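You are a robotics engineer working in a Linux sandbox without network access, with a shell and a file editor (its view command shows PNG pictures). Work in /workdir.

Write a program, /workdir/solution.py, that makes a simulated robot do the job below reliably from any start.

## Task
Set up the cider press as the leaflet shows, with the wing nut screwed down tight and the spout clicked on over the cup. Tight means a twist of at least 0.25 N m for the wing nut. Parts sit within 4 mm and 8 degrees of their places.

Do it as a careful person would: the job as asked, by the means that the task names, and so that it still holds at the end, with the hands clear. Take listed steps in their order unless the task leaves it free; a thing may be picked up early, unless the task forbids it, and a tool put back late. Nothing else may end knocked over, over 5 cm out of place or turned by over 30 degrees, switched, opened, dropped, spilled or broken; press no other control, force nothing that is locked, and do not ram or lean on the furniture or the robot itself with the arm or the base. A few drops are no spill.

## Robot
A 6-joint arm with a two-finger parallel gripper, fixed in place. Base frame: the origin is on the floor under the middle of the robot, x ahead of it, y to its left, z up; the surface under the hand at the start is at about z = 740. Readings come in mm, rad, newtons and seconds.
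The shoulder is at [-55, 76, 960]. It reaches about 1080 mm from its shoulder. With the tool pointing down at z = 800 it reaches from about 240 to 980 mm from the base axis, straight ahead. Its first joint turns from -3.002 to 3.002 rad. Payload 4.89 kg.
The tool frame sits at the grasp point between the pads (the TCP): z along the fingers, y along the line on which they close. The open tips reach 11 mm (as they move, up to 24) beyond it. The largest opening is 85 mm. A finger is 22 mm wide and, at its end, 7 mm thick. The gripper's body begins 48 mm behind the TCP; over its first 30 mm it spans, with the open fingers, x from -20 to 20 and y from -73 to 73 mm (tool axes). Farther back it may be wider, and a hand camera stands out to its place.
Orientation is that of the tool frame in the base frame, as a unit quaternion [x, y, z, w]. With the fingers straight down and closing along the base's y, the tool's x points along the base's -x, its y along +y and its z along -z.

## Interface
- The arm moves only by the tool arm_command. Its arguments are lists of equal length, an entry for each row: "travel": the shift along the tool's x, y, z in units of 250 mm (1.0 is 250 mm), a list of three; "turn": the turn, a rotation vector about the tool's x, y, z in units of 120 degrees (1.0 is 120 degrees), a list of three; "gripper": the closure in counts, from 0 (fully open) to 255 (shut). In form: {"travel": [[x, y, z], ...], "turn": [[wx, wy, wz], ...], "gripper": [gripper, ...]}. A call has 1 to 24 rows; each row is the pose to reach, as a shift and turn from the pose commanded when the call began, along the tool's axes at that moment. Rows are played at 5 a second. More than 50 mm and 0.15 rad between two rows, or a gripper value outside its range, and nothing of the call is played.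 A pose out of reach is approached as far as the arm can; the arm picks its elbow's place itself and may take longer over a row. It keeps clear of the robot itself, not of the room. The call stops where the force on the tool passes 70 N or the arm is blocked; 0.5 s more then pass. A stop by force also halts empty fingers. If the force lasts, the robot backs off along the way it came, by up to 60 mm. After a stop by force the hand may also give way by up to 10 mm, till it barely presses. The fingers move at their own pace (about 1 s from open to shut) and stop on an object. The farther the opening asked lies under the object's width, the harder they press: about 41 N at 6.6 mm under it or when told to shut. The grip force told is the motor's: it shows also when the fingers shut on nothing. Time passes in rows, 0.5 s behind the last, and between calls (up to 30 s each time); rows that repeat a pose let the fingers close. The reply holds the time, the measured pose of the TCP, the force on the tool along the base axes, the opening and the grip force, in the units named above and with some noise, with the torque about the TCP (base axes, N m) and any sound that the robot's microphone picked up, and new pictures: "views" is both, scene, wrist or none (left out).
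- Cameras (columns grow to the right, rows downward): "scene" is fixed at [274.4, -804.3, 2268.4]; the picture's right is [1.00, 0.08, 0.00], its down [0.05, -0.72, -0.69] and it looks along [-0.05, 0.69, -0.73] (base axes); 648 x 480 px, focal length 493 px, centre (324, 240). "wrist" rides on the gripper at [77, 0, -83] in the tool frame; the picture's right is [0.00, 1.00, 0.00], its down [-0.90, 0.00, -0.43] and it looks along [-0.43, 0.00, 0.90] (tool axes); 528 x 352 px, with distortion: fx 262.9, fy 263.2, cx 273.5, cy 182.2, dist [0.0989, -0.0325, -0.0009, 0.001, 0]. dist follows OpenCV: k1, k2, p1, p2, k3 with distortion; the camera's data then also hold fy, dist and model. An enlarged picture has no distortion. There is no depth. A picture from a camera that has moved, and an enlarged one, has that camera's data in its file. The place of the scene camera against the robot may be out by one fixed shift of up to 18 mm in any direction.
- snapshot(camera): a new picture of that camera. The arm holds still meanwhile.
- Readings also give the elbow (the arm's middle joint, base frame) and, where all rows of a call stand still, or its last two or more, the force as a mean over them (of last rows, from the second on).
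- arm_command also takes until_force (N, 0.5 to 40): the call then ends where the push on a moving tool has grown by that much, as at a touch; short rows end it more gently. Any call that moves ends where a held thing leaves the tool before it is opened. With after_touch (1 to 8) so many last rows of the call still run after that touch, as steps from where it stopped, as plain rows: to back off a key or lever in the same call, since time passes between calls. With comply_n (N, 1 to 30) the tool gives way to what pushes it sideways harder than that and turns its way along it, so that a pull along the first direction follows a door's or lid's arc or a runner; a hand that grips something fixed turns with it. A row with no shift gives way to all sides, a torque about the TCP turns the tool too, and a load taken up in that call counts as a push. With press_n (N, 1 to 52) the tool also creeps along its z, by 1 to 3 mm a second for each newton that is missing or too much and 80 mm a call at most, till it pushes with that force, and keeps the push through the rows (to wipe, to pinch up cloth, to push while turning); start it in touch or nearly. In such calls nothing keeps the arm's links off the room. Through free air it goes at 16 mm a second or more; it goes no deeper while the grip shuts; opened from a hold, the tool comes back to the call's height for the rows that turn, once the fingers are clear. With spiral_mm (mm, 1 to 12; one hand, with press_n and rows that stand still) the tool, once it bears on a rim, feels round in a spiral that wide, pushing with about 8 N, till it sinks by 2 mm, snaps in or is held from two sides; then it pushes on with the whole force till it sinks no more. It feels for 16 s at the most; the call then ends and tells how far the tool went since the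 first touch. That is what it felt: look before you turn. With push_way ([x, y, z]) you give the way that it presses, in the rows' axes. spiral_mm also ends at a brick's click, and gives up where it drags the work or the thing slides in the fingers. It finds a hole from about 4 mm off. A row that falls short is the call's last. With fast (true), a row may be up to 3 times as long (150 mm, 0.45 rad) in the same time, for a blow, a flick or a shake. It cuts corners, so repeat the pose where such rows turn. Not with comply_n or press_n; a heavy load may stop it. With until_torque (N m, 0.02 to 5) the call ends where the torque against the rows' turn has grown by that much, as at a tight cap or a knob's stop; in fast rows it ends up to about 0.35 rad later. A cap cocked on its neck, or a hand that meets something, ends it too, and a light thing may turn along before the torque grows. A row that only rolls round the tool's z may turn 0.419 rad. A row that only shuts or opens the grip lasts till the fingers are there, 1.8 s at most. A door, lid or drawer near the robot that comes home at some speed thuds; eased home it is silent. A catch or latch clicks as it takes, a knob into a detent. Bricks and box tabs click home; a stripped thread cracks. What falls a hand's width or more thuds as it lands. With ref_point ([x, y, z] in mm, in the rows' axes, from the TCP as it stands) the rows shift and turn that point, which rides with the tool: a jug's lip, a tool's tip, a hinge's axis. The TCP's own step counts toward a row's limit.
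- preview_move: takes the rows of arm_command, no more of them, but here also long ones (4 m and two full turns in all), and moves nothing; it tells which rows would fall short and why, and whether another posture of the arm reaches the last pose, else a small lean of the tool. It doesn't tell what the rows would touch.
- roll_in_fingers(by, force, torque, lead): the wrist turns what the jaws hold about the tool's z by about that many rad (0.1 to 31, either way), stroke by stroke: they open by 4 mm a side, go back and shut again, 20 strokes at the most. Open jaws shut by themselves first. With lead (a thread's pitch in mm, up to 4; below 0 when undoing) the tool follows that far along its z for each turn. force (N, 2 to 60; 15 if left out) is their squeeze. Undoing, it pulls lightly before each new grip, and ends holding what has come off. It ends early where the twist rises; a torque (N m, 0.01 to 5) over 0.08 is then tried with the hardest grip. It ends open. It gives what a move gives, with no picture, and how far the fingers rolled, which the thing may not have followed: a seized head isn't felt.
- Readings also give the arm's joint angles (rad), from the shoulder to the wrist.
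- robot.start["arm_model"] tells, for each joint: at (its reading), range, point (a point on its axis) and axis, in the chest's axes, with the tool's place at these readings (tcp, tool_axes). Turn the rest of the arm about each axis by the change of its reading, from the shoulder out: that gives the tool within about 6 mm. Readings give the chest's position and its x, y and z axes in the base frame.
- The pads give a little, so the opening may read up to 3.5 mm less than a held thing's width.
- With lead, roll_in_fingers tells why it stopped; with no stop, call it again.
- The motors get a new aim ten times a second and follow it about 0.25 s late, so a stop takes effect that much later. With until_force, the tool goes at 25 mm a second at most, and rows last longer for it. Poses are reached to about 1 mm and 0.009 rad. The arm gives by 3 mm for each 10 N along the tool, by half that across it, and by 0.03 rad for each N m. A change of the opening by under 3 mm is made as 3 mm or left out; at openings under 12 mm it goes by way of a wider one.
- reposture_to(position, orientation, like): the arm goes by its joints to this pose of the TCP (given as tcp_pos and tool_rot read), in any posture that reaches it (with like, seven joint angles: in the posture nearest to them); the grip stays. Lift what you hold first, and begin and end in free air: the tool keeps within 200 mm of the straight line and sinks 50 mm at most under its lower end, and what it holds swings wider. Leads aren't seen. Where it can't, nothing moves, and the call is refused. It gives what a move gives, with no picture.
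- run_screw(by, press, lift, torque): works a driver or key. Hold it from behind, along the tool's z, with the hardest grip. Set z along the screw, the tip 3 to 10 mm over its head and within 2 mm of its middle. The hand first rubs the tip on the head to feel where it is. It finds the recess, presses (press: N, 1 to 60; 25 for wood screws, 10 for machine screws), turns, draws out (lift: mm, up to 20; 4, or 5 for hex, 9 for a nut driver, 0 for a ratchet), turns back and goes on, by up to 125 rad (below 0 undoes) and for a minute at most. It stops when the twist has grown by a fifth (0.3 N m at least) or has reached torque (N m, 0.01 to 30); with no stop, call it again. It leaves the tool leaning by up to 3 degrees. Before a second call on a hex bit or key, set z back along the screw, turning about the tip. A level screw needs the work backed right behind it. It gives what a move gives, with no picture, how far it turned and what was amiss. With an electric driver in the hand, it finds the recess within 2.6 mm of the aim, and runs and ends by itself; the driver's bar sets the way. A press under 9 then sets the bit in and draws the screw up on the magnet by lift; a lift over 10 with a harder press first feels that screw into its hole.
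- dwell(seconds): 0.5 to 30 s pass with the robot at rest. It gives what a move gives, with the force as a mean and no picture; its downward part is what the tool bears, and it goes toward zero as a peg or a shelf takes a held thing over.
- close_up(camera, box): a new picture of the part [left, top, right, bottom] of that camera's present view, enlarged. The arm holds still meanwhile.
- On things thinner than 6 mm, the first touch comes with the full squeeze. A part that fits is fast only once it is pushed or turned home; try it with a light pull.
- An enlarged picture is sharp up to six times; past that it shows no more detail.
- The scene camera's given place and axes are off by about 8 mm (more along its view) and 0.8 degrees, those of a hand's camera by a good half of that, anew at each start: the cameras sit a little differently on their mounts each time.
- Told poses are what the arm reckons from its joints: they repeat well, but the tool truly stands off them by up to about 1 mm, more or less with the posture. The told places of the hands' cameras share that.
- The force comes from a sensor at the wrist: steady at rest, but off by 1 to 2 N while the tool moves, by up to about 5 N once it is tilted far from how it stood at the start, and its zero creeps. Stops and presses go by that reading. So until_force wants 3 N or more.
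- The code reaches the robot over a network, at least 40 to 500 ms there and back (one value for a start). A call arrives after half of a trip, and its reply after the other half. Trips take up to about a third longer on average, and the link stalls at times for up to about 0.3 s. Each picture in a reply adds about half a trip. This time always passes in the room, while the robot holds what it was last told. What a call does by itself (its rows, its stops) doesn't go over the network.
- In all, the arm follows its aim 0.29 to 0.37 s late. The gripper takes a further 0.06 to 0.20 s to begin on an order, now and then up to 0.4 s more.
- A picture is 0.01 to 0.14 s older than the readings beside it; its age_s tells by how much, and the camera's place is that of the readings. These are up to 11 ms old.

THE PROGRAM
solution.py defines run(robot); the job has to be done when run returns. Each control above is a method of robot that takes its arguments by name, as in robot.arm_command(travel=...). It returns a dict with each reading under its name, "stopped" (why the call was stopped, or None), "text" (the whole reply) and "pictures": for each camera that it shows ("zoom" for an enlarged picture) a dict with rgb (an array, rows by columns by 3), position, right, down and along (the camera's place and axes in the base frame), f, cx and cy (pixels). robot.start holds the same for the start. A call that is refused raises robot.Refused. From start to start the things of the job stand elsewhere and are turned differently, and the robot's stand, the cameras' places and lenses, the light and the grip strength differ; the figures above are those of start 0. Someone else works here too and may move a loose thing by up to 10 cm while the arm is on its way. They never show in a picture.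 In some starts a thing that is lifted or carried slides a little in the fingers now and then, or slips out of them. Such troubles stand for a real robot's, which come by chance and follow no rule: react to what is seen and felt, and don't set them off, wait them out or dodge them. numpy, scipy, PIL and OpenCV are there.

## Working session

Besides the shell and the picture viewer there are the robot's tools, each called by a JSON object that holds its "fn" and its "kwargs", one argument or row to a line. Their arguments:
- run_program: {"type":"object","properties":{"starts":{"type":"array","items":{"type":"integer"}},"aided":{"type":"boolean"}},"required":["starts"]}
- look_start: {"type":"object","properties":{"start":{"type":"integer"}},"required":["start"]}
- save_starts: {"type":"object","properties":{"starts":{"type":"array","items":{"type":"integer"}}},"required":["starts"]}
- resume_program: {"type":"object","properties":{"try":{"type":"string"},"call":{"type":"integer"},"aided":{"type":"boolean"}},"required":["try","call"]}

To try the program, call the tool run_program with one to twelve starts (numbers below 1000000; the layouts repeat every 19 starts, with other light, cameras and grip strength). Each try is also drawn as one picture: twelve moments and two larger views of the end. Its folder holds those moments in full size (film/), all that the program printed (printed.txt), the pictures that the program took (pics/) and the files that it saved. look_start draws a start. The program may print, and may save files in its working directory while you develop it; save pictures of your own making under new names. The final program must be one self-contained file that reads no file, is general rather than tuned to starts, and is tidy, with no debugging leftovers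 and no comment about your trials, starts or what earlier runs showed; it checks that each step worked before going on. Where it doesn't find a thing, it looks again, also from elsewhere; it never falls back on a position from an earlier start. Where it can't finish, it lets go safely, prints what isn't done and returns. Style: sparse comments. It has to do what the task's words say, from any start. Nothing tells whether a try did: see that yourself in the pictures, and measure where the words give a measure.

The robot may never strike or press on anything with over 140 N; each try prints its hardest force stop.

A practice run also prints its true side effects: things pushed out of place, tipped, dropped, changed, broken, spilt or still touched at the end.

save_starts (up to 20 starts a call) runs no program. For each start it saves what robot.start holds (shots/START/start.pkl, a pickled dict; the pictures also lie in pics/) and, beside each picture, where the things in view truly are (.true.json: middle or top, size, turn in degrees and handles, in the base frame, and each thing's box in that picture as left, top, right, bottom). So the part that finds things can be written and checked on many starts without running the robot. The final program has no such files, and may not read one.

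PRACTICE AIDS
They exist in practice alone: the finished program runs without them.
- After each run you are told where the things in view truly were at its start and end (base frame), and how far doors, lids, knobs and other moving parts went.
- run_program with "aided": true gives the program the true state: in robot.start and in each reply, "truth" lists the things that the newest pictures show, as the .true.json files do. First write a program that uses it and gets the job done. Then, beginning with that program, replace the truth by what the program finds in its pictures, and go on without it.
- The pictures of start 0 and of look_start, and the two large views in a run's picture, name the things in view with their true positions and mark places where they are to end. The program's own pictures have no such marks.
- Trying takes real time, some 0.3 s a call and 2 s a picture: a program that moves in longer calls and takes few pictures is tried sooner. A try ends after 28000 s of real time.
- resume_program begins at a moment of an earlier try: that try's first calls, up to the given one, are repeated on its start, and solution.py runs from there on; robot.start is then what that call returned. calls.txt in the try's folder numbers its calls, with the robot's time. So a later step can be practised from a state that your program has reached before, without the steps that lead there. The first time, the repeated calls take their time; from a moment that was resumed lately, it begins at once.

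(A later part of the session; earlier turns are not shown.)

```bash
cd /workdir; cat src/a_geom.py src/b_parts.py src/c_view.py
```

```text
"""Sets up the cider press: finds each part by fitting its outline in the hand camera's
pictures, plans a grip that is free at both ends, and seats the part by touch."""
import collections
import contextlib
import itertools

import cv2
import numpy as np
from scipy.spatial.transform import Rotation

X, Y, Z = np.eye(3)


# ---------------------------------------------------------------- poses

def turn(vector):
    return Rotation.from_rotvec(vector).as_matrix()


def about(axis, degrees):
    return turn(np.radians(degrees) * np.asarray(axis, float))


def rotvec(R):
    return Rotation.from_matrix(R).as_rotvec()


def pose(p=(0, 0, 0), R=np.eye(3)):
    T = np.eye(4)
    T[:3, :3], T[:3, 3] = R, p
    return T


def flat(x, y, z, heading=0.0):
    return pose((x, y, z), about(Z, heading))


def inv(T):
    return pose(-T[:3, :3].T @ T[:3, 3], T[:3, :3].T)


def put(T, points):
    return np.asarray(points, float) @ T[:3, :3].T + T[:3, 3]


def moved(T, shift):
    return pose(T[:3, 3] + shift, T[:3, :3])


def nudged(T, d):
    return pose(T[:3, 3] + d[:3], turn(d[3:]) @ T[:3, :3])


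def apart(T, U):
    """The nudge that takes U to T."""
    return np.r_[T[:3, 3] - U[:3, 3], rotvec(T[:3, :3] @ U[:3, :3].T)]


def lever(offset):
    """Turns a small nudge about one point into the same nudge about a point this far from it."""
    M = np.eye(6)
    M[:3, 3:] = np.cross(offset, np.eye(3))
    return M


def heading(T):
    return np.degrees(np.arctan2(T[1, 0], T[0, 0]))


def lean(T):
    return np.degrees(np.arccos(np.clip(T[2, 2], -1, 1)))


def wrap(angle, period=360.0):
    return (angle + period / 2) % period - period / 2


def norm(v):
    return np.linalg.norm(v, axis=-1)


def unit(v):
    return v / np.maximum(norm(v), 1e-12)[..., None]


# ---------------------------------------------------------------- shapes

def prism(outline, lo, hi, axes='xyz'):
    """An outline in the first two axes, drawn out from lo to hi along the third."""
    n = len(outline)
    v = np.array([(a, b, c) for c in (lo, hi) for a, b in outline], float)
    faces = [list(range(n))[::-1], list(range(n, 2 * n))]
    faces += [[i, (i + 1) % n, (i + 1) % n + n, i + n] for i in range(n)]
    return v[:, [axes.index(a) for a in 'xyz']], faces


def box(x0, x1, y0, y1, z0, z1):
    return prism([(x0, y0), (x1, y0), (x1, y1), (x0, y1)], z0, z1)


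def lathe(profile, n=32, span=None):
    """A closed (radius, height) profile swept round z, fully or over a span of degrees."""
    m = len(profile)
    a = np.radians(np.linspace(*span, n + 1) if span else np.arange(n) * 360 / n)
    v = np.array([(r * np.cos(t), r * np.sin(t), z) for t in a for r, z in profile])
    faces = [[i * m + j, (i + 1) % len(a) * m + j, (i + 1) % len(a) * m + (j + 1) % m, i * m + (j + 1) % m]
             for i in range(n) for j in range(m)]
    if span:
        faces += [list(range(m)), list(range(n * m, n * m + m))[::-1]]
    return v, faces


def placed(solid, T):
    return put(T, solid[0]), solid[1]


def both_ways(solid):
    return [solid, placed(solid, flat(0, 0, 0, 180))]


def mirrored(half):
    return list(half) + [(-a, b) for a, b in half[::-1]]


class Shape:
    """A union of closed solids, with what is needed to tell which edges a camera sees."""

    def __init__(self, *solids):
        self.solids = solids
        verts, faces = [], []
        for v, fs in solids:
            volume = sum(np.linalg.det(v[[f[0], f[i], f[i + 1]]]) for f in fs for i in range(1, len(f) - 1))
            faces += [[i + len(verts) for i in (f if volume > 0 else f[::-1])] for f in fs]
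            verts += list(v)
        self.v = v = np.array(verts)
        fan = np.array([(k, f[0], f[i], f[i + 1]) for k, f in enumerate(faces) for i in range(1, len(f) - 1)])
        self.owner, self.tris = fan[:, 0], fan[:, 1:]
        a, b, c = v[self.tris].transpose(1, 0, 2)
        area = np.cross(b - a, c - a)
        total = np.zeros((len(faces), 3))
        np.add.at(total, self.owner, area)
        self.normals = unit(total)
        self.anchors = v[[f[0] for f in faces]]
        self.signs = np.sign(np.sum(area * self.normals[self.owner], 1))
        sides = {}
        for k, f in enumerate(faces):
            for i, j in zip(f, f[1:] + f[:1]):
                sides.setdefault((min(i, j), max(i, j)), []).append(k)
        self.edges, self.sides = np.array(list(sides)), np.array(list(sides.values()))
        self.sharp = np.sum(self.normals[self.sides[:, 0]] * self.normals[self.sides[:, 1]], 1) < 0.85
        self.middle = (v.min(0) + v.max(0)) / 2
        self.radius = norm(v - self.middle).max()
        self.clouds = {}

    def facing(self, eye):
        return np.sum(self.normals * (eye - self.anchors), 1) > 0

    def hides(self, eye, points, slack=0.5):
        use = self.facing(eye)[self.owner]
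        a, b, c = (self.v[self.tris[use]] - eye).transpose(1, 0, 2)
        sign = self.signs[use]
        d = points - eye
        d = (d * (1 - slack / norm(d))[:, None]).astype(np.float32)
        hit = np.ones((len(d), len(a)), bool)
        for p, q in ((a, b), (b, c), (c, a)):
            hit &= d @ (np.cross(p, q) * sign[:, None]).T.astype(np.float32) < 0
        n = self.normals[self.owner[use]]
        hit &= d @ n.T.astype(np.float32) < np.sum(n * a, 1)
        return hit @ sign > 0.5

    def outline(self, eye, spacing):
        """Points on the edges seen from eye, as (edge, share of its length)."""
        front = self.facing(eye)[self.sides]
        edge = np.flatnonzero((front[:, 0] != front[:, 1]) | (front[:, 0] & self.sharp))
        a, b = self.v[self.edges[edge]].transpose(1, 0, 2)
        length = norm(np.cross(b - a, unit(a - eye))) + 1e-9
        ends = np.cumsum(length)
        at = np.arange(spacing / 2, ends[-1], spacing)
        i = np.searchsorted(ends, at)
        edge, share = edge[i], 1 - (ends[i] - at) / length[i]
        seen = ~self.hides(eye, self.on(edge, share)[0])
        return edge[seen], share[seen]

    def on(self, edge, share):
        a, b = self.v[self.edges[edge]].transpose(1, 0, 2)
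        return a + (b - a) * share[:, None], unit(b - a)

    def cloud(self, step=2.5):
        """Points all over the surface."""
        if step not in self.clouds:
            points = []
            for i, j in self.edges:
                n = int(norm(self.v[i] - self.v[j]) / step) + 2
                points.append(np.linspace(self.v[i], self.v[j], n))
            for k in np.flatnonzero(self.normals[:, 2] > 0.9):
                corners = self.v[self.tris[self.owner == k]]
                lo, hi = corners.min((0, 1)), corners.max((0, 1))
                grid = np.mgrid[lo[0]:hi[0]:2 * step, lo[1]:hi[1]:2 * step].reshape(2, -1).T
                count = np.zeros(len(grid))
                for tri, sign in zip(corners[:, :, :2], self.signs[self.owner == k]):
                    e, d = np.roll(tri, -1, 0) - tri, grid[:, None] - tri
                    count += sign * np.all(sign * (e[:, 0] * d[..., 1] - e[:, 1] * d[..., 0]) > 0, 1)
                grid = grid[count > 0.5]
                points.append(np.c_[grid, np.full(len(grid), (lo[2] + hi[2]) / 2)])
            points = np.vstack(points)
            self.clouds[step] = points[np.unique(np.round(points / step * 1.5), axis=0, return_index=True)[1]]
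        return self.clouds[step]


# ---------------------------------------------------------------- the press and its parts (mm)

def notched(length, top):
    return [(13, top), (14, top - 4), (34, top - 4), (35.1, top), (length, top)]


def hubbed(radius, thickness, hub):
    return Shape(lathe([(7.7, 0), (radius, 0), (radius, thickness), (hub, thickness), (hub, 20), (8.7, 20), (7.7, 19)], 32))


def tray_shape(a, b):
    def ring(inset):
        r = 18 - inset
        return [(sx * (a - 18) + r * np.cos(t), sy * (b - 18) + r * np.sin(t))
                for k, (sx, sy) in enumerate(((1, 1), (-1, 1), (-1, -1), (1, -1)))
                for t in np.radians(90 * k + np.linspace(0, 90, 5))]
    rings = [[(x, y, z) for x, y in ring(inset)] for inset, z in ((3, 0), (0, 10), (2, 14), (6, 14), (10, 6))]
    n = len(rings[0])
    faces = [[k * n + i, k * n + (i + 1) % n, (k + 1) * n + (i + 1) % n, (k + 1) * n + i] for k in range(4) for i in range(n)]
    return Shape((np.vstack(rings), faces + [list(range(n))[::-1], list(range(4 * n, 5 * n))]))


POST_TOP = 223.4
RING_Y = -124.2
ARC = np.radians(np.linspace(9, 171, 19))
TUB = Shape(*[placed(box(54.1, 59.9, -7.7, 7.7, 0, 75), flat(0, 0, 0, 18 * i)) for i in range(20)],
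            lathe([(12, 1), (54.1, 1), (54.1, 56.3), (12, 56.3)], 20))
LUGS = Shape(*both_ways(box(44.6, 54.1, -7, 7, 56, 72.2)), *both_ways(box(59.9, 74, -6.1, 6.1, 2.8, 19.6)))
SHAPES = {
    'stand': Shape(
        box(-90, 90, -158, 90, 0, 13),
        lathe([(78, 67), (82.3, 67), (82.3, 83.1), (78, 83.1)], 30, (-78.75, 258.75)),
        lathe([(0.01, 62), (80.6, 62), (80.6, 67.1), (0.01, 67.1)]),
        lathe([(0.01, 67), (7, 67), (7, 218.8), (4.55, POST_TOP), (0.01, POST_TOP)], 16),
        placed(lathe([(23, 13), (28.2, 13), (28.2, 17.3), (24.2, 17.3), (23, 15.5)], 24), flat(0, RING_Y, 0)),
        prism(mirrored([(17.9, 57.8), (17.9, 77.4), (14.95, 77.4), (14.95, 63.2)]), -94.2, -79, 'xzy'),
        *[solid for k in (1, -1) for solid in both_ways(
            prism([(13.1 * k, 67), (13.1 * k, 83), (9.5 * k, 83), (7.15 * k, 79), (7.15 * k, 67)], 66, 78, 'yzx'))]),
    'drain plate': hubbed(62.4, 4, 10.5),
    'basket': Shape(*TUB.solids, *LUGS.solids),
    'half board': Shape(
        prism(52.5 * np.c_[np.cos(ARC), np.sin(ARC)], 0, 13.6),
        prism(mirrored(notched(40.25, 28) + [(40.25, 13.6)]), 14.9, 33.05, 'xzy')),
    'block': Shape(prism(mirrored(notched(41.15, 22) + [(x, 22 - z) for x, z in notched(41.15, 22)[::-1]]),
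                         -9.08, 9.08, 'xzy')),
    'pressure plate': hubbed(33.1, 7, 14.05),
    'wing nut': Shape(
        lathe([(7.4, 0), (14.15, 0), (14.15, 20), (8.5, 20), (7.4, 18.9)], 24),
        *both_ways(prism([(12.5, 2.4), (34.8, 13), (37.2, 26), (26.1, 29), (12.5, 20)], -3.55, 3.55, 'xzy'))),
    'cup': Shape(lathe([(0.01, 0), (22, 0), (22, 7.4), (26.6, 16.5), (27.6, 31), (27.65, 40), (24.5, 40),
                        (19.1, 4.9), (0.01, 4.9)], 28)),
    'spout': Shape(prism(mirrored([(6.1, -17.4), (14, -9.4), (14, 18)]), 0, 3.1),
                   box(11.1, 14, -1.9, 17, 3.1, 24), box(-14, -11.1, -1.9, 17, 3.1, 24)),
    'tray': tray_shape(145, 135),
}
# The turn after which a thing looks the same again; 0 for round ones.
PERIOD = {'stand': 360, 'drain plate': 0, 'basket': 180, 'half board': 360, 'block': 180, 'pressure plate': 0,
          'wing nut': 180, 'cup': 0, 'spout': 360, 'tray': 180}


# ---------------------------------------------------------------- pictures

BINS = 12


def edge_maps(image):
    """For each of BINS directions, how surely an edge of that direction passes through each pixel."""
    gx, gy = (cv2.Sobel(image, cv2.CV_32F, *d, scale=1 / 8) for d in ((1, 0), (0, 1)))
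    a, b = np.sum(gx * gx - gy * gy, 2), np.sum(2 * gx * gy, 2)
    power = np.hypot(a, b) + 1e-9
    size = np.sqrt(power)
    ridge = np.clip(1.6 * size / (cv2.dilate(size, np.ones((5, 5))) + 1e-6) - 0.45, 0, 1)
    strength = np.clip((size - 0.012) / 0.07, 0, 1) ** 0.5 * ridge
    angles = np.arange(BINS) * 2 * np.pi / BINS
    return [(200 * strength * np.maximum((a * np.cos(t) + b * np.sin(t)) / power, 0) ** 3).astype(np.uint8) for t in angles]


def bin_of(ways):
    return np.round((np.arctan2(ways[:, 1], ways[:, 0]) / np.pi + 0.5) * BINS).astype(int) % BINS


class View:
    """A picture without distortion; told is the camera's pose as the robot gives it."""

    def __init__(self, picture):
        self.told = pose(picture['position'], np.column_stack([picture[k] for k in ('right', 'down', 'along')]))
        self.told[:3, :3] = Rotation.from_matrix(self.told[:3, :3]).as_matrix()
        self.f = np.array([picture['f'], picture.get('fy', picture['f'])], float)
        self.c = np.array([picture['cx'], picture['cy']], float) - 0.5
        rgb = np.ascontiguousarray(picture['rgb'])
        if np.any(picture.get('dist', 0)):
            K = np.array([[self.f[0], 0, self.c[0]], [0, self.f[1], self.c[1]], [0, 0, 1]])
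            rgb = cv2.undistort(rgb, K, np.array(picture['dist'], float))
        self.rgb = rgb
        self.size = np.array(rgb.shape[1::-1])
        self.tone = np.log(cv2.GaussianBlur(rgb.astype(np.float32), (0, 0), 0.8) + 25)
        self.maps, self.blockers = {}, []
        self.correct(np.eye(4))

    def correct(self, mount):
        self.T = self.told @ mount
        self.eye = self.T[:3, 3]

    def local(self, points):
        return (points - self.eye) @ self.T[:3, :3]

    def pixel(self, points):
        q = self.local(points)
        return q[..., :2] / np.maximum(q[..., 2:], 1.0) * self.f + self.c

    def ground(self, pixels, z):
        xy = (np.asarray(pixels, float) - self.c) / self.f
        d = np.concatenate([xy, np.ones_like(xy[..., :1])], -1) @ self.T[:3, :3].T
        return self.eye + d * (z - self.eye[2]) / d[..., 2:]

    def inside(self, pixels, margin=3):
        return np.all((pixels > margin) & (pixels < self.size - 1 - margin), -1)

    def scale(self, point):
        """Pixels to the millimetre there."""
        return self.f[0] / max(self.local(point)[2], 30.0)

    def edges(self, width):
        """The edge maps, smeared over this many pixels and with an empty border."""
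        if width not in self.maps:
            if width == 0:
                self.maps[0] = edge_maps(self.tone)
            else:
                disc = cv2.getStructuringElement(cv2.MORPH_ELLIPSE, (2 * width - 1, 2 * width - 1))
                maps = [cv2.GaussianBlur(cv2.dilate(m, disc), (0, 0), 0.6 * width) for m in self.edges(0)]
                self.maps[width] = np.pad(maps, ((0, 0), (1, 1), (1, 1)))
        return self.maps[width]

    def sample(self, image, pixels):
        return cv2.remap(image, pixels.astype(np.float32), None, cv2.INTER_LINEAR, borderMode=cv2.BORDER_REPLICATE)


class Trace:
    """The visible edge points of a posed shape in one view, and the picture's edges beside them."""

    def __init__(self, view, shape, T, blockers=(), count=350):
        self.view = view
        eye = put(inv(T), view.eye)
        spacing = max(2.5 / view.scale(put(T, shape.middle)), shape.radius * 12 / count)
        edge, share = shape.outline(eye, spacing)
        world = put(T, shape.on(edge, share)[0])
        seen = view.inside(view.pixel(world), 6) & (view.local(world)[:, 2] > 20)
        for other, U in (*view.blockers, *blockers):
            seen[seen] = ~other.hides(put(inv(U), view.eye), put(inv(U), world[seen]))
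        self.edge, self.share = edge[seen], share[seen]
        self.points, self.ways = shape.on(self.edge, self.share)
        self.shown = seen.mean() if len(seen) else 0.0

    def match(self, T, reach):
        """For each point: the offset in pixels to the likeliest edge within reach, and its strength."""
        view = self.view
        self.world = put(T, self.points)
        self.at = view.pixel(self.world)
        way = unit(view.pixel(put(T, self.points + 0.2 * self.ways)) - self.at)
        self.across = way[:, ::-1] * [1, -1]
        k = int(np.ceil(reach)) + 3
        steps = np.arange(-k, k + 1.0)
        line = self.at[:, None] + steps[:, None] * self.across[:, None]
        rows = [view.sample(view.tone, line + s * way[:, None]) for s in (-2, 0, 2)]
        band = sum(rows) / 3
        slope = norm(band[:, 2:] - band[:, :-2]) / 2
        slope -= 0.5 * norm(rows[2] - rows[0])[:, 1:-1] / 4
        mid, left, right = slope[:, 1:-1], slope[:, :-2], slope[:, 2:]
        offset = steps[2:-2] + 0.5 * (right - left) / np.maximum(2 * mid - left - right, 1e-6)
        peak = (mid >= left) & (mid > right) & (np.abs(offset) <= reach + 0.5)
        strength = np.where(peak, np.clip((mid - 0.008) / 0.06, 0, None) ** 0.5, 0)
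        merit = np.minimum(strength, 1.6) * np.exp(-0.5 * (np.where(peak, offset, 0) / (0.6 * reach + 0.3)) ** 2)
        best = merit.argmax(1)
        i = np.arange(len(best))
        self.strength = np.minimum(strength[i, best], 1) * view.inside(self.at)
        self.offset = np.where(self.strength > 0, offset[i, best], 0)

    def weights(self, width):
        return self.strength / (1 + (self.offset / width) ** 2) ** 2

    def slopes(self):
        """How the offset across each edge changes with a shift of its point, in base axes."""
        q = self.view.local(self.world)
        g = self.across * self.view.f / q[:, 2:]
        return np.c_[g, -np.sum(g * q[:, :2], 1) / q[:, 2]] @ self.view.T[:3, :3].T
```

```bash
cd /workdir; cat src/d_fit.py src/e_arm.py src/e_hand.py
```

```text
def agreement(trace, T):
    """For each point of a trace, how well an edge in the picture bears it out (0 to 1)."""
    width = max(0.8, 0.3 * trace.view.scale(T[:3, 3]))
    trace.match(T, 2 * width)
    return trace.strength * np.exp(-0.5 * (trace.offset / width) ** 2)


def traces_of(shape, T, views, blockers, count):
    return [t for t in (Trace(view, shape, T, blockers, count) for view in views) if len(t.points) > 12]


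def search(traces, T, spread, size):
    """The best pose near T, out of a swarm that is drawn together round by round."""
    random = np.random.default_rng(0)
    tables = []
    for t in traces:
        t.match(T, 1)
        use = np.linspace(0, len(t.at) - 1, min(len(t.at), 220 // len(traces) + 30)).astype(int)
        flow = [t.view.pixel(put(nudged(T, 0.01 * d), t.points[use])) - t.at[use] for d in spread.T]
        tables.append((t.view, t.at[use] + 1.5, bin_of(t.across[use, ::-1] * [-1, 1]), np.float32(flow) * 100))
    scale = np.mean([t.view.scale(T[:3, 3]) for t in traces])
    effect = np.mean([np.sqrt(np.mean(flow ** 2, (1, 2))) for *_, flow in tables], 0) + 1e-9
    swarm = random.normal(size=(6000, 6)).astype(np.float32)
    swarm[0] = 0
    for share in (1, 0.7, 0.5, 0.35, 0.25):
        width = int(np.clip(round(share * scale * np.clip(size / 25, 1.2, 2.5)), 1, 9))
        merit = -0.004 * np.sum(swarm ** 2, 1)
        for view, at, bins, flow in tables:
            i, j = (np.clip((at[:, k] + swarm @ flow[..., k]).astype(int), 0, view.size[k] + 1) for k in (0, 1))
            merit += view.edges(width)[bins, j, i].mean(1) / 200 / len(tables)
        best = swarm[np.argsort(-merit)[:80]]
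        jitter = random.normal(size=(2000, 6)) * np.minimum(0.5, 0.6 * width / effect)
        swarm = np.vstack([best, np.repeat(best, 25, 0) + jitter]).astype(np.float32)
    return nudged(T, spread @ best[0])


def fit(shape, belief, views, doubt, frame=None, blockers=(), count=350):
    """Moves a shape onto the edges in the views. doubt: how far it may be from the belief, in mm along
    and degrees about the frame's axes. Returns the pose and how well the pictures bear it out."""
    frame = pose(belief[:3, 3]) if frame is None else frame
    spread = lever(belief[:3, 3] - frame[:3, 3]) @ np.kron(np.eye(2), frame[:3, :3])
    spread = spread * np.maximum(np.r_[doubt[:3], np.radians(doubt[3:])], 1e-4)
    prior = np.linalg.inv(spread @ spread.T)
    traces = traces_of(shape, belief, views, blockers, count)
    if not traces:
        return belief, 0.0
    T = search(traces, belief, spread, shape.radius)
    traces = traces_of(shape, T, views, blockers, count)
    if not traces:
        return T, 0.0
    for reach in (1.5, 1.5, 1.2, 1, 0.8, 0.8, 0.6, 0.6):
        A = prior.copy()
        b = -prior @ apart(T, belief)
        for t in traces:
            pixels = max(1.5, reach * t.view.scale(T[:3, 3]))
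            t.match(T, pixels)
            g = t.slopes()
            J = np.c_[g, np.cross(t.world - T[:3, 3], g)]
            w = t.weights(max(0.8, pixels / 2)) * min(1, 80 / len(g)) / max(1, pixels / 3) ** 2
            A += J.T @ (J * w[:, None])
            b += J.T @ (w * t.offset)
        T = nudged(T, np.linalg.solve(A, b))
    return T, float(np.concatenate([agreement(t, T) for t in traces]).mean())


def by_lugs(poses, views, blockers):
    """The basket's staves look the same after a turn by any number of them; its lugs tell how it stands."""
    def merit(U):
        return sum(np.sum(agreement(t, U) - 0.3) for t in traces_of(LUGS, U, views, [(TUB, U), *blockers], 700))

    note('lugs', [round(merit(T @ flat(0, 0, 0, a))) for T in poses for a in range(0, 180, 18)])
    return max((T @ flat(0, 0, 0, a) for T in poses for a in range(0, 180, 18)), key=merit)


class Plan:
    """A view redrawn as seen from straight above, level by level, as maps of edge direction.
    The edges of known things count less."""

    def __init__(self, view, z, cell, around=None, extent=900, known=()):
        self.view, self.z, self.cell, self.maps = view, z, cell, {}
        self.weight = np.ones(view.tone.shape[:2], np.float32)
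        for shape, T in known:
            width = max(2, round(1.5 * view.scale(T[:3, 3])))
            for i, j in view.pixel(put(T, Trace(view, shape, T, count=3000).points)):
                cv2.circle(self.weight, (round(i), round(j)), width, 0.4, -1)
        w, h = view.size
        corners = view.ground([(0, 0), (w, 0), (w, h), (0, h)], z)[:, :2]
        middle = view.ground((w / 2, h / 2), z) if around is None else np.r_[around[:2], z]
        self.lo = np.maximum(corners.min(0), middle[:2] - extent)
        hi = np.maximum(np.minimum(corners.max(0), middle[:2] + extent), self.lo + 4 * cell)
        self.grid = np.stack(np.meshgrid(*[np.arange(a, b, cell) for a, b in zip(self.lo, hi)]), -1)
        blur = 0.4 * cell * view.scale(middle)
        self.tone = cv2.GaussianBlur(view.tone, (0, 0), blur) if blur > 0.8 else view.tone

    def edges(self, level):
        if level not in self.maps:
            at = self.view.pixel(np.dstack([self.grid, np.full(self.grid.shape[:2], self.z + level)]))
            maps = edge_maps(self.view.sample(self.tone, at))
            weight = self.view.sample(self.weight, at) * self.view.inside(at)
            self.maps[level] = [cv2.dilate((m * weight).astype(np.uint8), np.ones((3, 3))) for m in maps]
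        return self.maps[level]

    def candidates(self, shape, period, count, rest=np.eye(4)):
        """The best places for a shape that stands at this height, by its edges as seen from above."""
        eye = put(inv(rest), put(rest, shape.middle) + [0.3, 0.2, 3000])
        points, ways = shape.on(*shape.outline(eye, max(2 * self.cell, shape.radius / 14)))
        points, ways = put(rest, points), ways @ rest[:3, :3].T
        keep = np.flatnonzero(np.abs(ways[:, 2]) < 0.7)
        keep = keep[np.linspace(0, len(keep) - 1, min(len(keep), 160)).astype(int)]
        points, ways = points[keep], ways[keep]
        middle = put(rest, shape.middle) * [1, 1, 0]
        points = points - middle
        pad = int(norm(points[:, :2]).max() / self.cell) + 2
        levels = (np.round(points[:, 2] / 4) * 4).astype(int)
        maps = {k: [np.pad(m, pad) for m in self.edges(k)] for k in set(levels)}
        h, w = self.grid.shape[:2]
        best, best_heading = np.zeros((h, w), np.uint16), np.zeros((h, w))
        for angle in np.linspace(0, period, max(1, int(np.radians(period) * pad / 2.5)), endpoint=False):
            R = about(Z, angle)
            cells = np.round(points @ R.T / self.cell).astype(int) + pad
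            total = np.zeros((h, w), np.uint16)
            for (i, j, _), level, k in zip(cells, levels, bin_of(ways @ R.T)):
                total += maps[level][k][j:j + h, i:i + w]
            best_heading[total > best] = angle
            np.maximum(best, total, out=best)
        smooth = cv2.GaussianBlur(best.astype(np.float32), (0, 0), 0.7) + best
        found = []
        for _ in range(count):
            j, i = np.unravel_index(smooth.argmax(), smooth.shape)
            T = flat(*self.grid[j, i], self.z, best_heading[j, i]) @ pose(-middle) @ rest
            found.append((T, best[j, i] / 200 / len(points)))
            cv2.circle(smooth, (int(i), int(j)), max(3, pad // 4), 0, -1)
        return found


def fit_mount(shape, T, views, mount):
    """Finds how the camera really sits on the hand, and the pose of a level shape seen in all views."""
    sigma = np.r_[[1e3, 1e3, 5], [1e-5, 1e-5, 10], [6] * 3, np.radians([0.6] * 3)]
    marks = [(view, seen, shape.v[::max(1, len(shape.v) // 60)]) for view, seen in views]
    start = T

    def step(rows):
        nonlocal T, mount
        A = np.diag(sigma ** -2.0)
        b = -A @ np.r_[T[:3, 3] - start[:3, 3], 0, 0, 0, mount[:3, 3], rotvec(mount[:3, :3])]
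        for view, world, g, offset, w in rows:
            local = g @ view.T[:3, :3]
            J = np.c_[g, np.cross(world - T[:3, 3], g), -local, -np.cross(view.local(world), local)]
            A += J.T @ (J * w[:, None])
            b += J.T @ (w * offset)
        d = np.linalg.solve(A, b)
        T, mount = nudged(T, d[:6]), mount @ pose(d[6:9], turn(d[9:]))
        for view, _ in views:
            view.correct(mount)

    local = [view.local(put(seen, points)) for view, seen, points in marks]
    for _ in range(4):
        rows = []
        for (view, _, points), q in zip(marks, local):
            world = put(T, points)
            miss = q - view.local(world)
            for k, weight in enumerate((1, 1, 0.3)):
                g = np.tile(view.T[:3, k], (len(world), 1))
                rows.append((view, world, g, miss[:, k], np.full(len(world), 0.1 * weight)))
        step(rows)
    traces = [Trace(view, shape, T, count=700) for view, _ in views]
    for reach in (2, 2, 1.5, 1.5, 1, 1, 1, 0.8, 0.8, 0.8):
        rows = []
        for t in traces:
            pixels = max(1.5, reach * t.view.scale(T[:3, 3]))
            t.match(T, pixels)
            rows.append((t.view, t.world, t.slopes(), t.offset, t.weights(max(0.8, pixels / 2)) * 80 / len(t.world)))
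        step(rows)
    return T, mount, [float(agreement(t, T).mean()) for t in traces]


# ---------------------------------------------------------------- arm

KNUCKLE = 65.0
# Leaning farther than this to the forearm's side, the hand meets the arm.
FOLDED = -np.sin(np.radians(53))
# Turned beyond the one angle, the upper arm may lean back by the other before it meets the robot's mast.
MAST_TURN, MAST_LEAN = 0.52, 0.26
JITTER = np.diag([0.45] * 3 + [0.004] * 3) ** 2


class Trouble(Exception):
    """The job can't go on."""


class Slip(Exception):
    """The held part has left the fingers."""


class Askew(Exception):
    """The held part had turned in the fingers and was put back."""


def upright(bearing, tilt=0.0, toward=None):
    """The tool pointing down with its camera looking along bearing, the tips leaning out by tilt."""
    way = bearing if toward is None else toward
    return about(about(Z, way) @ -Y, tilt) @ about(Z, bearing) @ np.diag([-1.0, 1, -1])


def counts(width):
    return int(np.clip(round((85.3 - width) / 0.337), 0, 255))


class Arm:
    def __init__(self, robot):
        self.robot = robot
        start = robot.start
        model = start['arm_model']
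        p = np.array(model['point']) + start['chest position']
        tcp = np.array(model['tcp']) + start['chest position']
        side, along = np.array(model['axis'][1]), np.array(model['tool_axes'][2])
        self.base = p[0]
        self.hand = (tcp - p[5]) @ along
        self.offset = (p[5] - p[0]) @ side
        self.link = abs((tcp - p[4]) @ np.array(model['axis'][5]))
        self.upper, self.fore = norm(np.cross(p[3] - p[1], side)), norm(np.cross(p[4] - p[3], side))
        self.roll_limit = model['range'][6][1] - 0.06
        self.read(start)
        self.aim, self.doubt, self.grip = self.T, JITTER, counts(self.width)
        told = View(start['pictures']['wrist'])
        self.lens = inv(self.T) @ told.told
        self.focal, self.centre, self.frame = told.f, told.c + 0.5, told.size
        self.mount, self.holds = np.eye(4), None

    def read(self, reply):
        self.T = pose(reply['tcp_pos'], Rotation.from_quat(reply['tool_rot']).as_matrix())
        self.force, self.moment = np.array(reply['force']), np.array(reply['moment'])
        self.width, self.squeeze = reply['gripper_width'], reply['grip_force']
        self.stopped, self.text = reply['stopped'], reply['text']
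        return reply

    def wrist(self, p, z):
        w = p - self.hand * z - self.base
        q = np.arctan2(w[1], w[0]) - np.arcsin(min(1.0, self.offset / norm(w[:2])))
        side = np.array([-np.sin(q), np.cos(q), 0])
        return w, side, unit(np.cross(z, side))

    def knuckles(self, T):
        """The middles of the two wrist housings."""
        w, _, out = self.wrist(T[:3, 3], T[:3, 2])
        return self.base + [w, w - self.link * out]

    def roll(self, T):
        out = self.wrist(T[:3, 3], T[:3, 2])[2]
        return np.arctan2(T[:3, 1] @ out, T[:3, 1] @ np.cross(out, T[:3, 2]))

    def spare(self, T):
        """How much reach is left at this pose; below zero where the arm can't take it."""
        w, side, out = self.wrist(T[:3, 3], T[:3, 2])
        if abs(self.roll(T)) > self.roll_limit or T[:3, 2] @ side < FOLDED:
            return -100.0
        ahead = np.cross(side, Z)
        x, z = np.array([ahead, Z]) @ (w - self.link * out)
        span = np.hypot(x, z)
        back = np.arccos(min(1, (self.upper ** 2 + span ** 2 - self.fore ** 2) / (2 * self.upper * span))) - np.arctan2(x, z)
        to_mast = (MAST_LEAN - back) * self.upper if np.arctan2(ahead[1], ahead[0]) > MAST_TURN else np.inf
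        return min(self.upper + self.fore - 8 - span, span - 230, to_mast)

    def within_reach(self, T):
        """The pose, drawn in toward the base or out from it as far as the arm needs."""
        way = unit((T[:3, 3] - self.base) * [1, 1, 0]) * (-1 if norm(T[:2, 3]) > 600 else 1)
        shifts = (moved(T, way * d) for d in range(0, 240, 3))
        return T if abs(self.roll(T)) > self.roll_limit else next((U for U in shifts if self.spare(U) > 0), T)

    def between(self, A, B, step=45.0, free=False, turning=0.13):
        """Rows from A to B. The hand turns about the vertical, the way round that the wrist allows."""
        D = B[:3, :3] @ A[:3, :3].T
        twist = np.arctan2(D[1, 0] - D[0, 1], D[0, 0] + D[1, 1])
        swing = rotvec(D @ turn(-twist * Z))
        if abs(twist) > 0.3:
            allowed = np.arctan2(*B[1::-1, 3]) - np.arctan2(*A[1::-1, 3]) + self.roll(A) - self.roll(B)
            twist = allowed + wrap(twist - allowed, 2 * np.pi)
        shift = B[:3, 3] - A[:3, 3]
        n = int(max(norm(shift) / step, (abs(twist) + norm(swing)) / turning) * (5 if free else 1)) + 1
        poses = [pose(A[:3, 3] + shift * s, turn(swing * s) @ turn(twist * s * Z) @ A[:3, :3])
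                 for s in np.arange(1, n) / n] + [B]
        if not free:
            return poses
        poses = [self.within_reach(T) for T in poses[:-1]] + [B]
        rows = [A]
        for T, ahead in zip(poses, poses[1:]):
            D = inv(rows[-1]) @ ahead
            if norm(D[:3, 3]) > step or norm(rotvec(D[:3, :3])) > turning:
                rows.append(T)
        return [T for ends in zip(rows, rows[1:] + [B]) for T in self.between(*ends, step + 1, turning=turning + 0.005)]

    def follow(self, rows, in_air):
        """Keeps track of the commanded pose, which the tool meets only to about a millimetre."""
        before, self.aim = self.aim, rows[-1]
        if self.stopped:
            fine = [T for A, B in zip([before] + rows, rows) for T in self.between(A, B, 0.1, turning=0.002)]
            self.aim = min(fine, key=lambda T: norm(apart(self.T, T) * [1, 1, 1, 100, 100, 100]))
            self.doubt = self.doubt + np.outer(*[apart(rows[-1], before) / (len(fine) + 1) * 5] * 2)
        carried = lever(self.aim[:3, 3] - before[:3, 3])
        self.doubt = carried @ self.doubt @ carried.T + JITTER / 100
        miss = apart(self.T, self.aim)
        if (in_air or self.stopped) and (norm(miss[:3]) > 4 or norm(miss[3:]) > 0.04):
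            self.aim, self.doubt = self.T, JITTER
        elif in_air:
            gain = self.doubt @ np.linalg.inv(self.doubt + JITTER)
            self.aim, self.doubt = nudged(self.aim, gain @ miss), self.doubt - gain @ self.doubt

    def play(self, poses, in_air=False, **options):
        while poses:
            steps = [inv(self.aim) @ T for T in poses[:24]]
            steps = list(itertools.takewhile(lambda D: norm(rotvec(D[:3, :3])) < 1.7, steps))
            rows, poses = poses[:len(steps)], poses[len(steps):]
            self.read(self.robot.arm_command(
                travel=[(D[:3, 3] / 250).tolist() for D in steps],
                turn=[(rotvec(D[:3, :3]) / np.radians(120)).tolist() for D in steps],
                gripper=[self.grip] * len(steps), **options))
            self.follow(rows, in_air and not self.stopped)
            if self.holds and (self.width < self.holds - 5 or 'left the tool' in self.text):
                self.holds = None
                raise Slip
            if self.stopped or (poses and norm(apart(self.aim, rows[-1]) * [1, 1, 1, 300, 300, 300]) > 4):
                return False
        return True

    def go(self, *targets, step=45.0, free=False, **options):
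        rows, last = [], self.aim
        for T in targets:
            rows += self.between(last, T, step, free)
            last = T
        return self.play(rows + [last], in_air=free or not options, **options)

    def lift(self, height, step=25.0):
        self.go(self.within_reach(moved(self.aim, height * Z)), step=step)

    def nudge(self, shift):
        self.play([moved(self.aim, shift)] * 2)

    def jaws(self, width):
        self.grip, self.holds = counts(width), None
        self.play([self.aim])

    def grasp(self, width, leeway=0.0):
        """Shuts on something of this width. Returns whether it is there."""
        self.jaws(width - 12 - leeway)
        if max(1.5, width - 4 - leeway) < self.width < width + 2.5 + leeway and self.squeeze > 5:
            self.holds = self.width
        return bool(self.holds)

    def look(self, points=None, margin=0.0):
        """An enlarged picture from the hand's camera that takes in these points."""
        lo, hi = np.zeros(2), self.frame.astype(float)
        if points is not None:
            q = put(inv(self.T @ self.lens @ self.mount), points)
            q[:, 2] = np.maximum(q[:, 2], 30)
            at = q[:, :2] / q[:, 2:] * self.focal + self.centre
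            pad = margin * self.focal[0] / np.median(q[:, 2])
            a, b = np.clip(at.min(0) - pad, lo, hi), np.clip(at.max(0) + pad, lo, hi)
            half = self.frame / 2 * np.clip(((b - a) / self.frame).max(), 1 / 6, 1)
            middle = np.clip((a + b) / 2, half, hi - half)
            lo, hi = middle - half, middle + half
        reply = self.robot.close_up(camera='wrist', box=[float(v) for v in (*lo, *hi)])
        view = View(reply['pictures']['zoom'])
        # The camera's told place may be shifted against the tool's; only its axes are taken as told.
        view.told[:3, 3] = self.T[:3, 3] + view.told[:3, :3] @ self.lens[:3, :3].T @ self.lens[:3, 3]
        view.correct(self.mount)
        return view

    def aimed(self, point, R, distance, below=0.0):
        """The tool's pose that has the point this far from the camera, and so many degrees under its axis."""
        ray = self.lens[:3, :3] @ about(X, -below) @ Z
        return pose(point - R @ (self.lens[:3, 3] + distance * ray), R)



# ---------------------------------------------------------------- hand

STEEPEST = np.cos(np.radians(65))


def tip_reach(width):
    """How far the fingertips stand beyond the TCP at this opening."""
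    return np.sqrt(57.5 ** 2 - (37 - (85.4 - min(width, 85.4)) / 2) ** 2) - 33


def finger_boxes(width):
    e, y = tip_reach(width), width / 2
    one = [(-11, 11, y, y + 7, e - 38, e), (-7.5, 7.5, y, y + 13.5, e - 40, e - 6),
           (-15, 15, y, y + 34, e - 55, e - 39), (-20, 20, min(y, 12), y + 22, -50, e - 43),
           (-15, 15, y, min(y + 46, 75), -50, e - 53)]
    return one + [(a, b, -d, -c, f, g) for a, b, c, d, f, g in one]


BODY = [(-20, 20, -73, 73, -95, -48), (-55, -30, -17, 17, -125, -85),
        (64, 90, -15, 15, -115, -84), (76, 100, -15, 15, -122, -95), (30, 80, -15, 15, -132, -104)]


def fingers_shape(width):
    return Shape(*[box(*b) for b in finger_boxes(width + 1)])


def hand_corners(T, width):
    boxes = finger_boxes(width) + BODY
    return put(T, [p for b in boxes for p in itertools.product(b[:2], b[2:4], b[4:])])


def clearance(T, width, points):
    """The least distance from the hand at pose T to these points."""
    q = put(inv(T), points).astype(np.float32)
    q = q[(np.abs(q[:, 0] - 20) < 100) & (np.abs(q[:, 1]) < 95) & (q[:, 2] < 45)]
    if not len(q):
        return 20.0
    least = np.maximum(norm(q[:, :2]) - np.where(q[:, 2] > -150, 39, 58), q[:, 2] + 92).min()
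    boxes = np.float32(finger_boxes(width) + BODY)
    out = np.maximum(boxes[:, None, ::2] - q, q - boxes[:, None, 1::2])
    return float(min(20, least, (norm(np.maximum(out, 0)) + np.minimum(out.max(2), 0)).min()))


def grip(centre, bearing, tilt, tip, width):
    """The tool's pose in a part's frame. The jaws close across bearing on that width, the pads' ends are
    centred over centre, and their lowest corner is at the height tip."""
    R = upright(bearing, tilt)
    end = np.array([*centre, tip + 11 * abs(np.sin(np.radians(tilt)))])
    return pose(end - tip_reach(width) * R[:, 2], R)


def grips(kind):
    """Ways to hold a part: (cost, tool pose in the part's frame, width held, least opening)."""
    ways = []

    def add(cost, centre, bearing, tilt, tip, width, gap):
        ways.append((cost, grip(centre, bearing, tilt, tip, width), width, width + gap))

    if kind == 'drain plate':
        add(0, (0, 0), 0, 33, 5.2, 21, 8)
    elif kind == 'basket':
        for side, tilt in itertools.product((1, -1), (-33, 33, -37, 37)):
            add(0.1 * (tilt > 0) + abs(tilt) / 40, (52.25, 7.5 * side * np.sign(tilt)), 90 * side, tilt, 60.6, 15.3, 7)
    elif kind in ('half board', 'block'):
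        y, tip, along = (24, 15.2, 18) if kind == 'half board' else (0, 9.7, 24)
        for side, bearing, tilt in itertools.product((1, -1), (0, 180), (18, 26, 34, 42)):
            low = (side > 0) == (bearing == 180)
            add(tilt / 40 + 0.5 * low, (side * along, y), bearing, tilt if low else -tilt, tip, 18.1, 5)
    elif kind == 'pressure plate':
        for tilt in (0, -12, 12, -24, 24, -36):
            add(abs(tilt) / 30, (0, 0), 0, tilt, 8.5, 28.1, 8)
    elif kind == 'wing nut':
        for tilt in (0, -12, 12, -24, 24):
            add(abs(tilt) / 6, (0, 0), 90, tilt, 14, 74.4, 10)
    elif kind == 'cup':
        for tilt in (0, 12, -12, 24, -24):
            add(abs(tilt) / 30, (0, 0), 0, tilt, 21, 55.2, 10)
    else:
        for bearing, tilt in ((90, 0), (90, 10), (-90, -10), (90, 20), (-90, -20)):
            add(abs(tilt) / 30, (0, 3), bearing, tilt, 15.7, 28, 8)
    return ways


def pinch(q, x, tip):
    """Where the jaws come to rest on points (in the tool's axes) with the pads at x and their ends at tip;
    None unless they meet faces that lie opposite each other."""
    def under(grown):
        return q[(np.abs(q[:, 0] - x) < 11 + grown) & (q[:, 2] < tip + grown)]

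    held, sure, more = under(0), under(-2), under(3)
    if len(sure) < 4 or not 3 < np.ptp(sure[:, 1]) < 83 or np.ptp(more[:, 1]) > np.ptp(sure[:, 1]) + 2.2:
        return None
    lo, hi = held[:, 1].min(), held[:, 1].max()
    a, b = held[held[:, 1] < lo + 0.6, ::2], held[held[:, 1] > hi - 0.6, ::2]
    skew = norm(np.maximum(0, np.maximum(a.min(0) - b.max(0), b.min(0) - a.max(0))))
    return (lo, hi) if skew < 0.2 * (hi - lo) and hi - lo < 83 else None


def loose_grips(kind, down):
    """Ways to close the jaws on a part that lies any way up: (cost, tool pose in its frame, width held)."""
    shape, level = SHAPES[kind], unit(np.cross(down, [0.6, 0.8, 0.01]))
    square = [X, Y] if PERIOD[kind] and kind != 'basket' else [about(Z, a) @ X for a in range(0, 180, 18)]
    axes = [(0, y) for y in square + [Z]] + [(1.5, about(down, a) @ level) for a in range(0, 180, 15)]
    for (cost, y), angle in itertools.product(axes, range(-60, 61, 10)):
        z = about(y, angle) @ unit(down - (down @ y) * y)
        if z @ down < STEEPEST:
            continue
        R = np.column_stack([np.cross(y, z), y, z])
        q, middle = shape.cloud() @ R, shape.middle @ R
        for walls in (q[q[:, 1] - middle[1] > 35], q[q[:, 1] - middle[1] < -35]) if kind == 'basket' else (q,):
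            for x in middle[0] + np.array([0, -12, 12, -24, 24]):
                strip = walls[np.abs(walls[:, 0] - x) < 14]
                for depth in (6, 10, 14, 19, 25, 31) if len(strip) else ():
                    tip = strip[:, 2].min() + depth
                    jaws = pinch(strip, x, tip)
                    for side in (0, 180) if jaws else ():
                        width = jaws[1] - jaws[0]
                        G = pose(R @ [x, sum(jaws) / 2, tip - tip_reach(width)], R @ about(Z, side))
                        yield cost + 0.5 * (width > 78) + abs(x - middle[0]) / 40 + 6 / depth, G, width


def way_up(T):
    """The direction nearest to the vertical in which the fingers slide off a part and keep it in view."""
    angle = np.clip(np.arctan2(T[2, 0], -T[2, 2]), -0.74, 0.74)
    return T[:3, :3] @ [np.sin(angle), 0, -np.cos(angle)]


def set_down_lean(shape, G, opening):
    """How to lean the tool so that a part held so meets the table first and as nearly upright as may be.
    Returns the cost of it and the tool's pose over a level floor at zero."""
    a, b = np.radians(np.mgrid[-64:65:4, -48:49:6].reshape(2, -1))
    down = np.c_[np.sin(a) * np.cos(b), np.sin(b), np.cos(a) * np.cos(b)]
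    points = put(inv(G), shape.v)
    height = (points @ down.T).max(0)
    clear = (height - (hand_corners(np.eye(4), opening) @ down.T).max(0) > 1.5) & (down[:, 2] > STEEPEST)
    left = np.degrees(np.arccos(np.clip(-down @ G[2, :3], -1, 1)))
    cost = np.where(clear, left / 15 + 2 * (left > 32) + np.arccos(down[:, 2]) ** 2, np.inf)
    best = cost.argmin()
    R = np.diag([-1.0, 1, -1]) @ turn(unit(np.cross(down[best], Z)) * np.arccos(down[best, 2]))
    return cost[best], pose(Z * height[best] - R @ put(inv(G), shape.middle) * [1, 1, 0], R)
```

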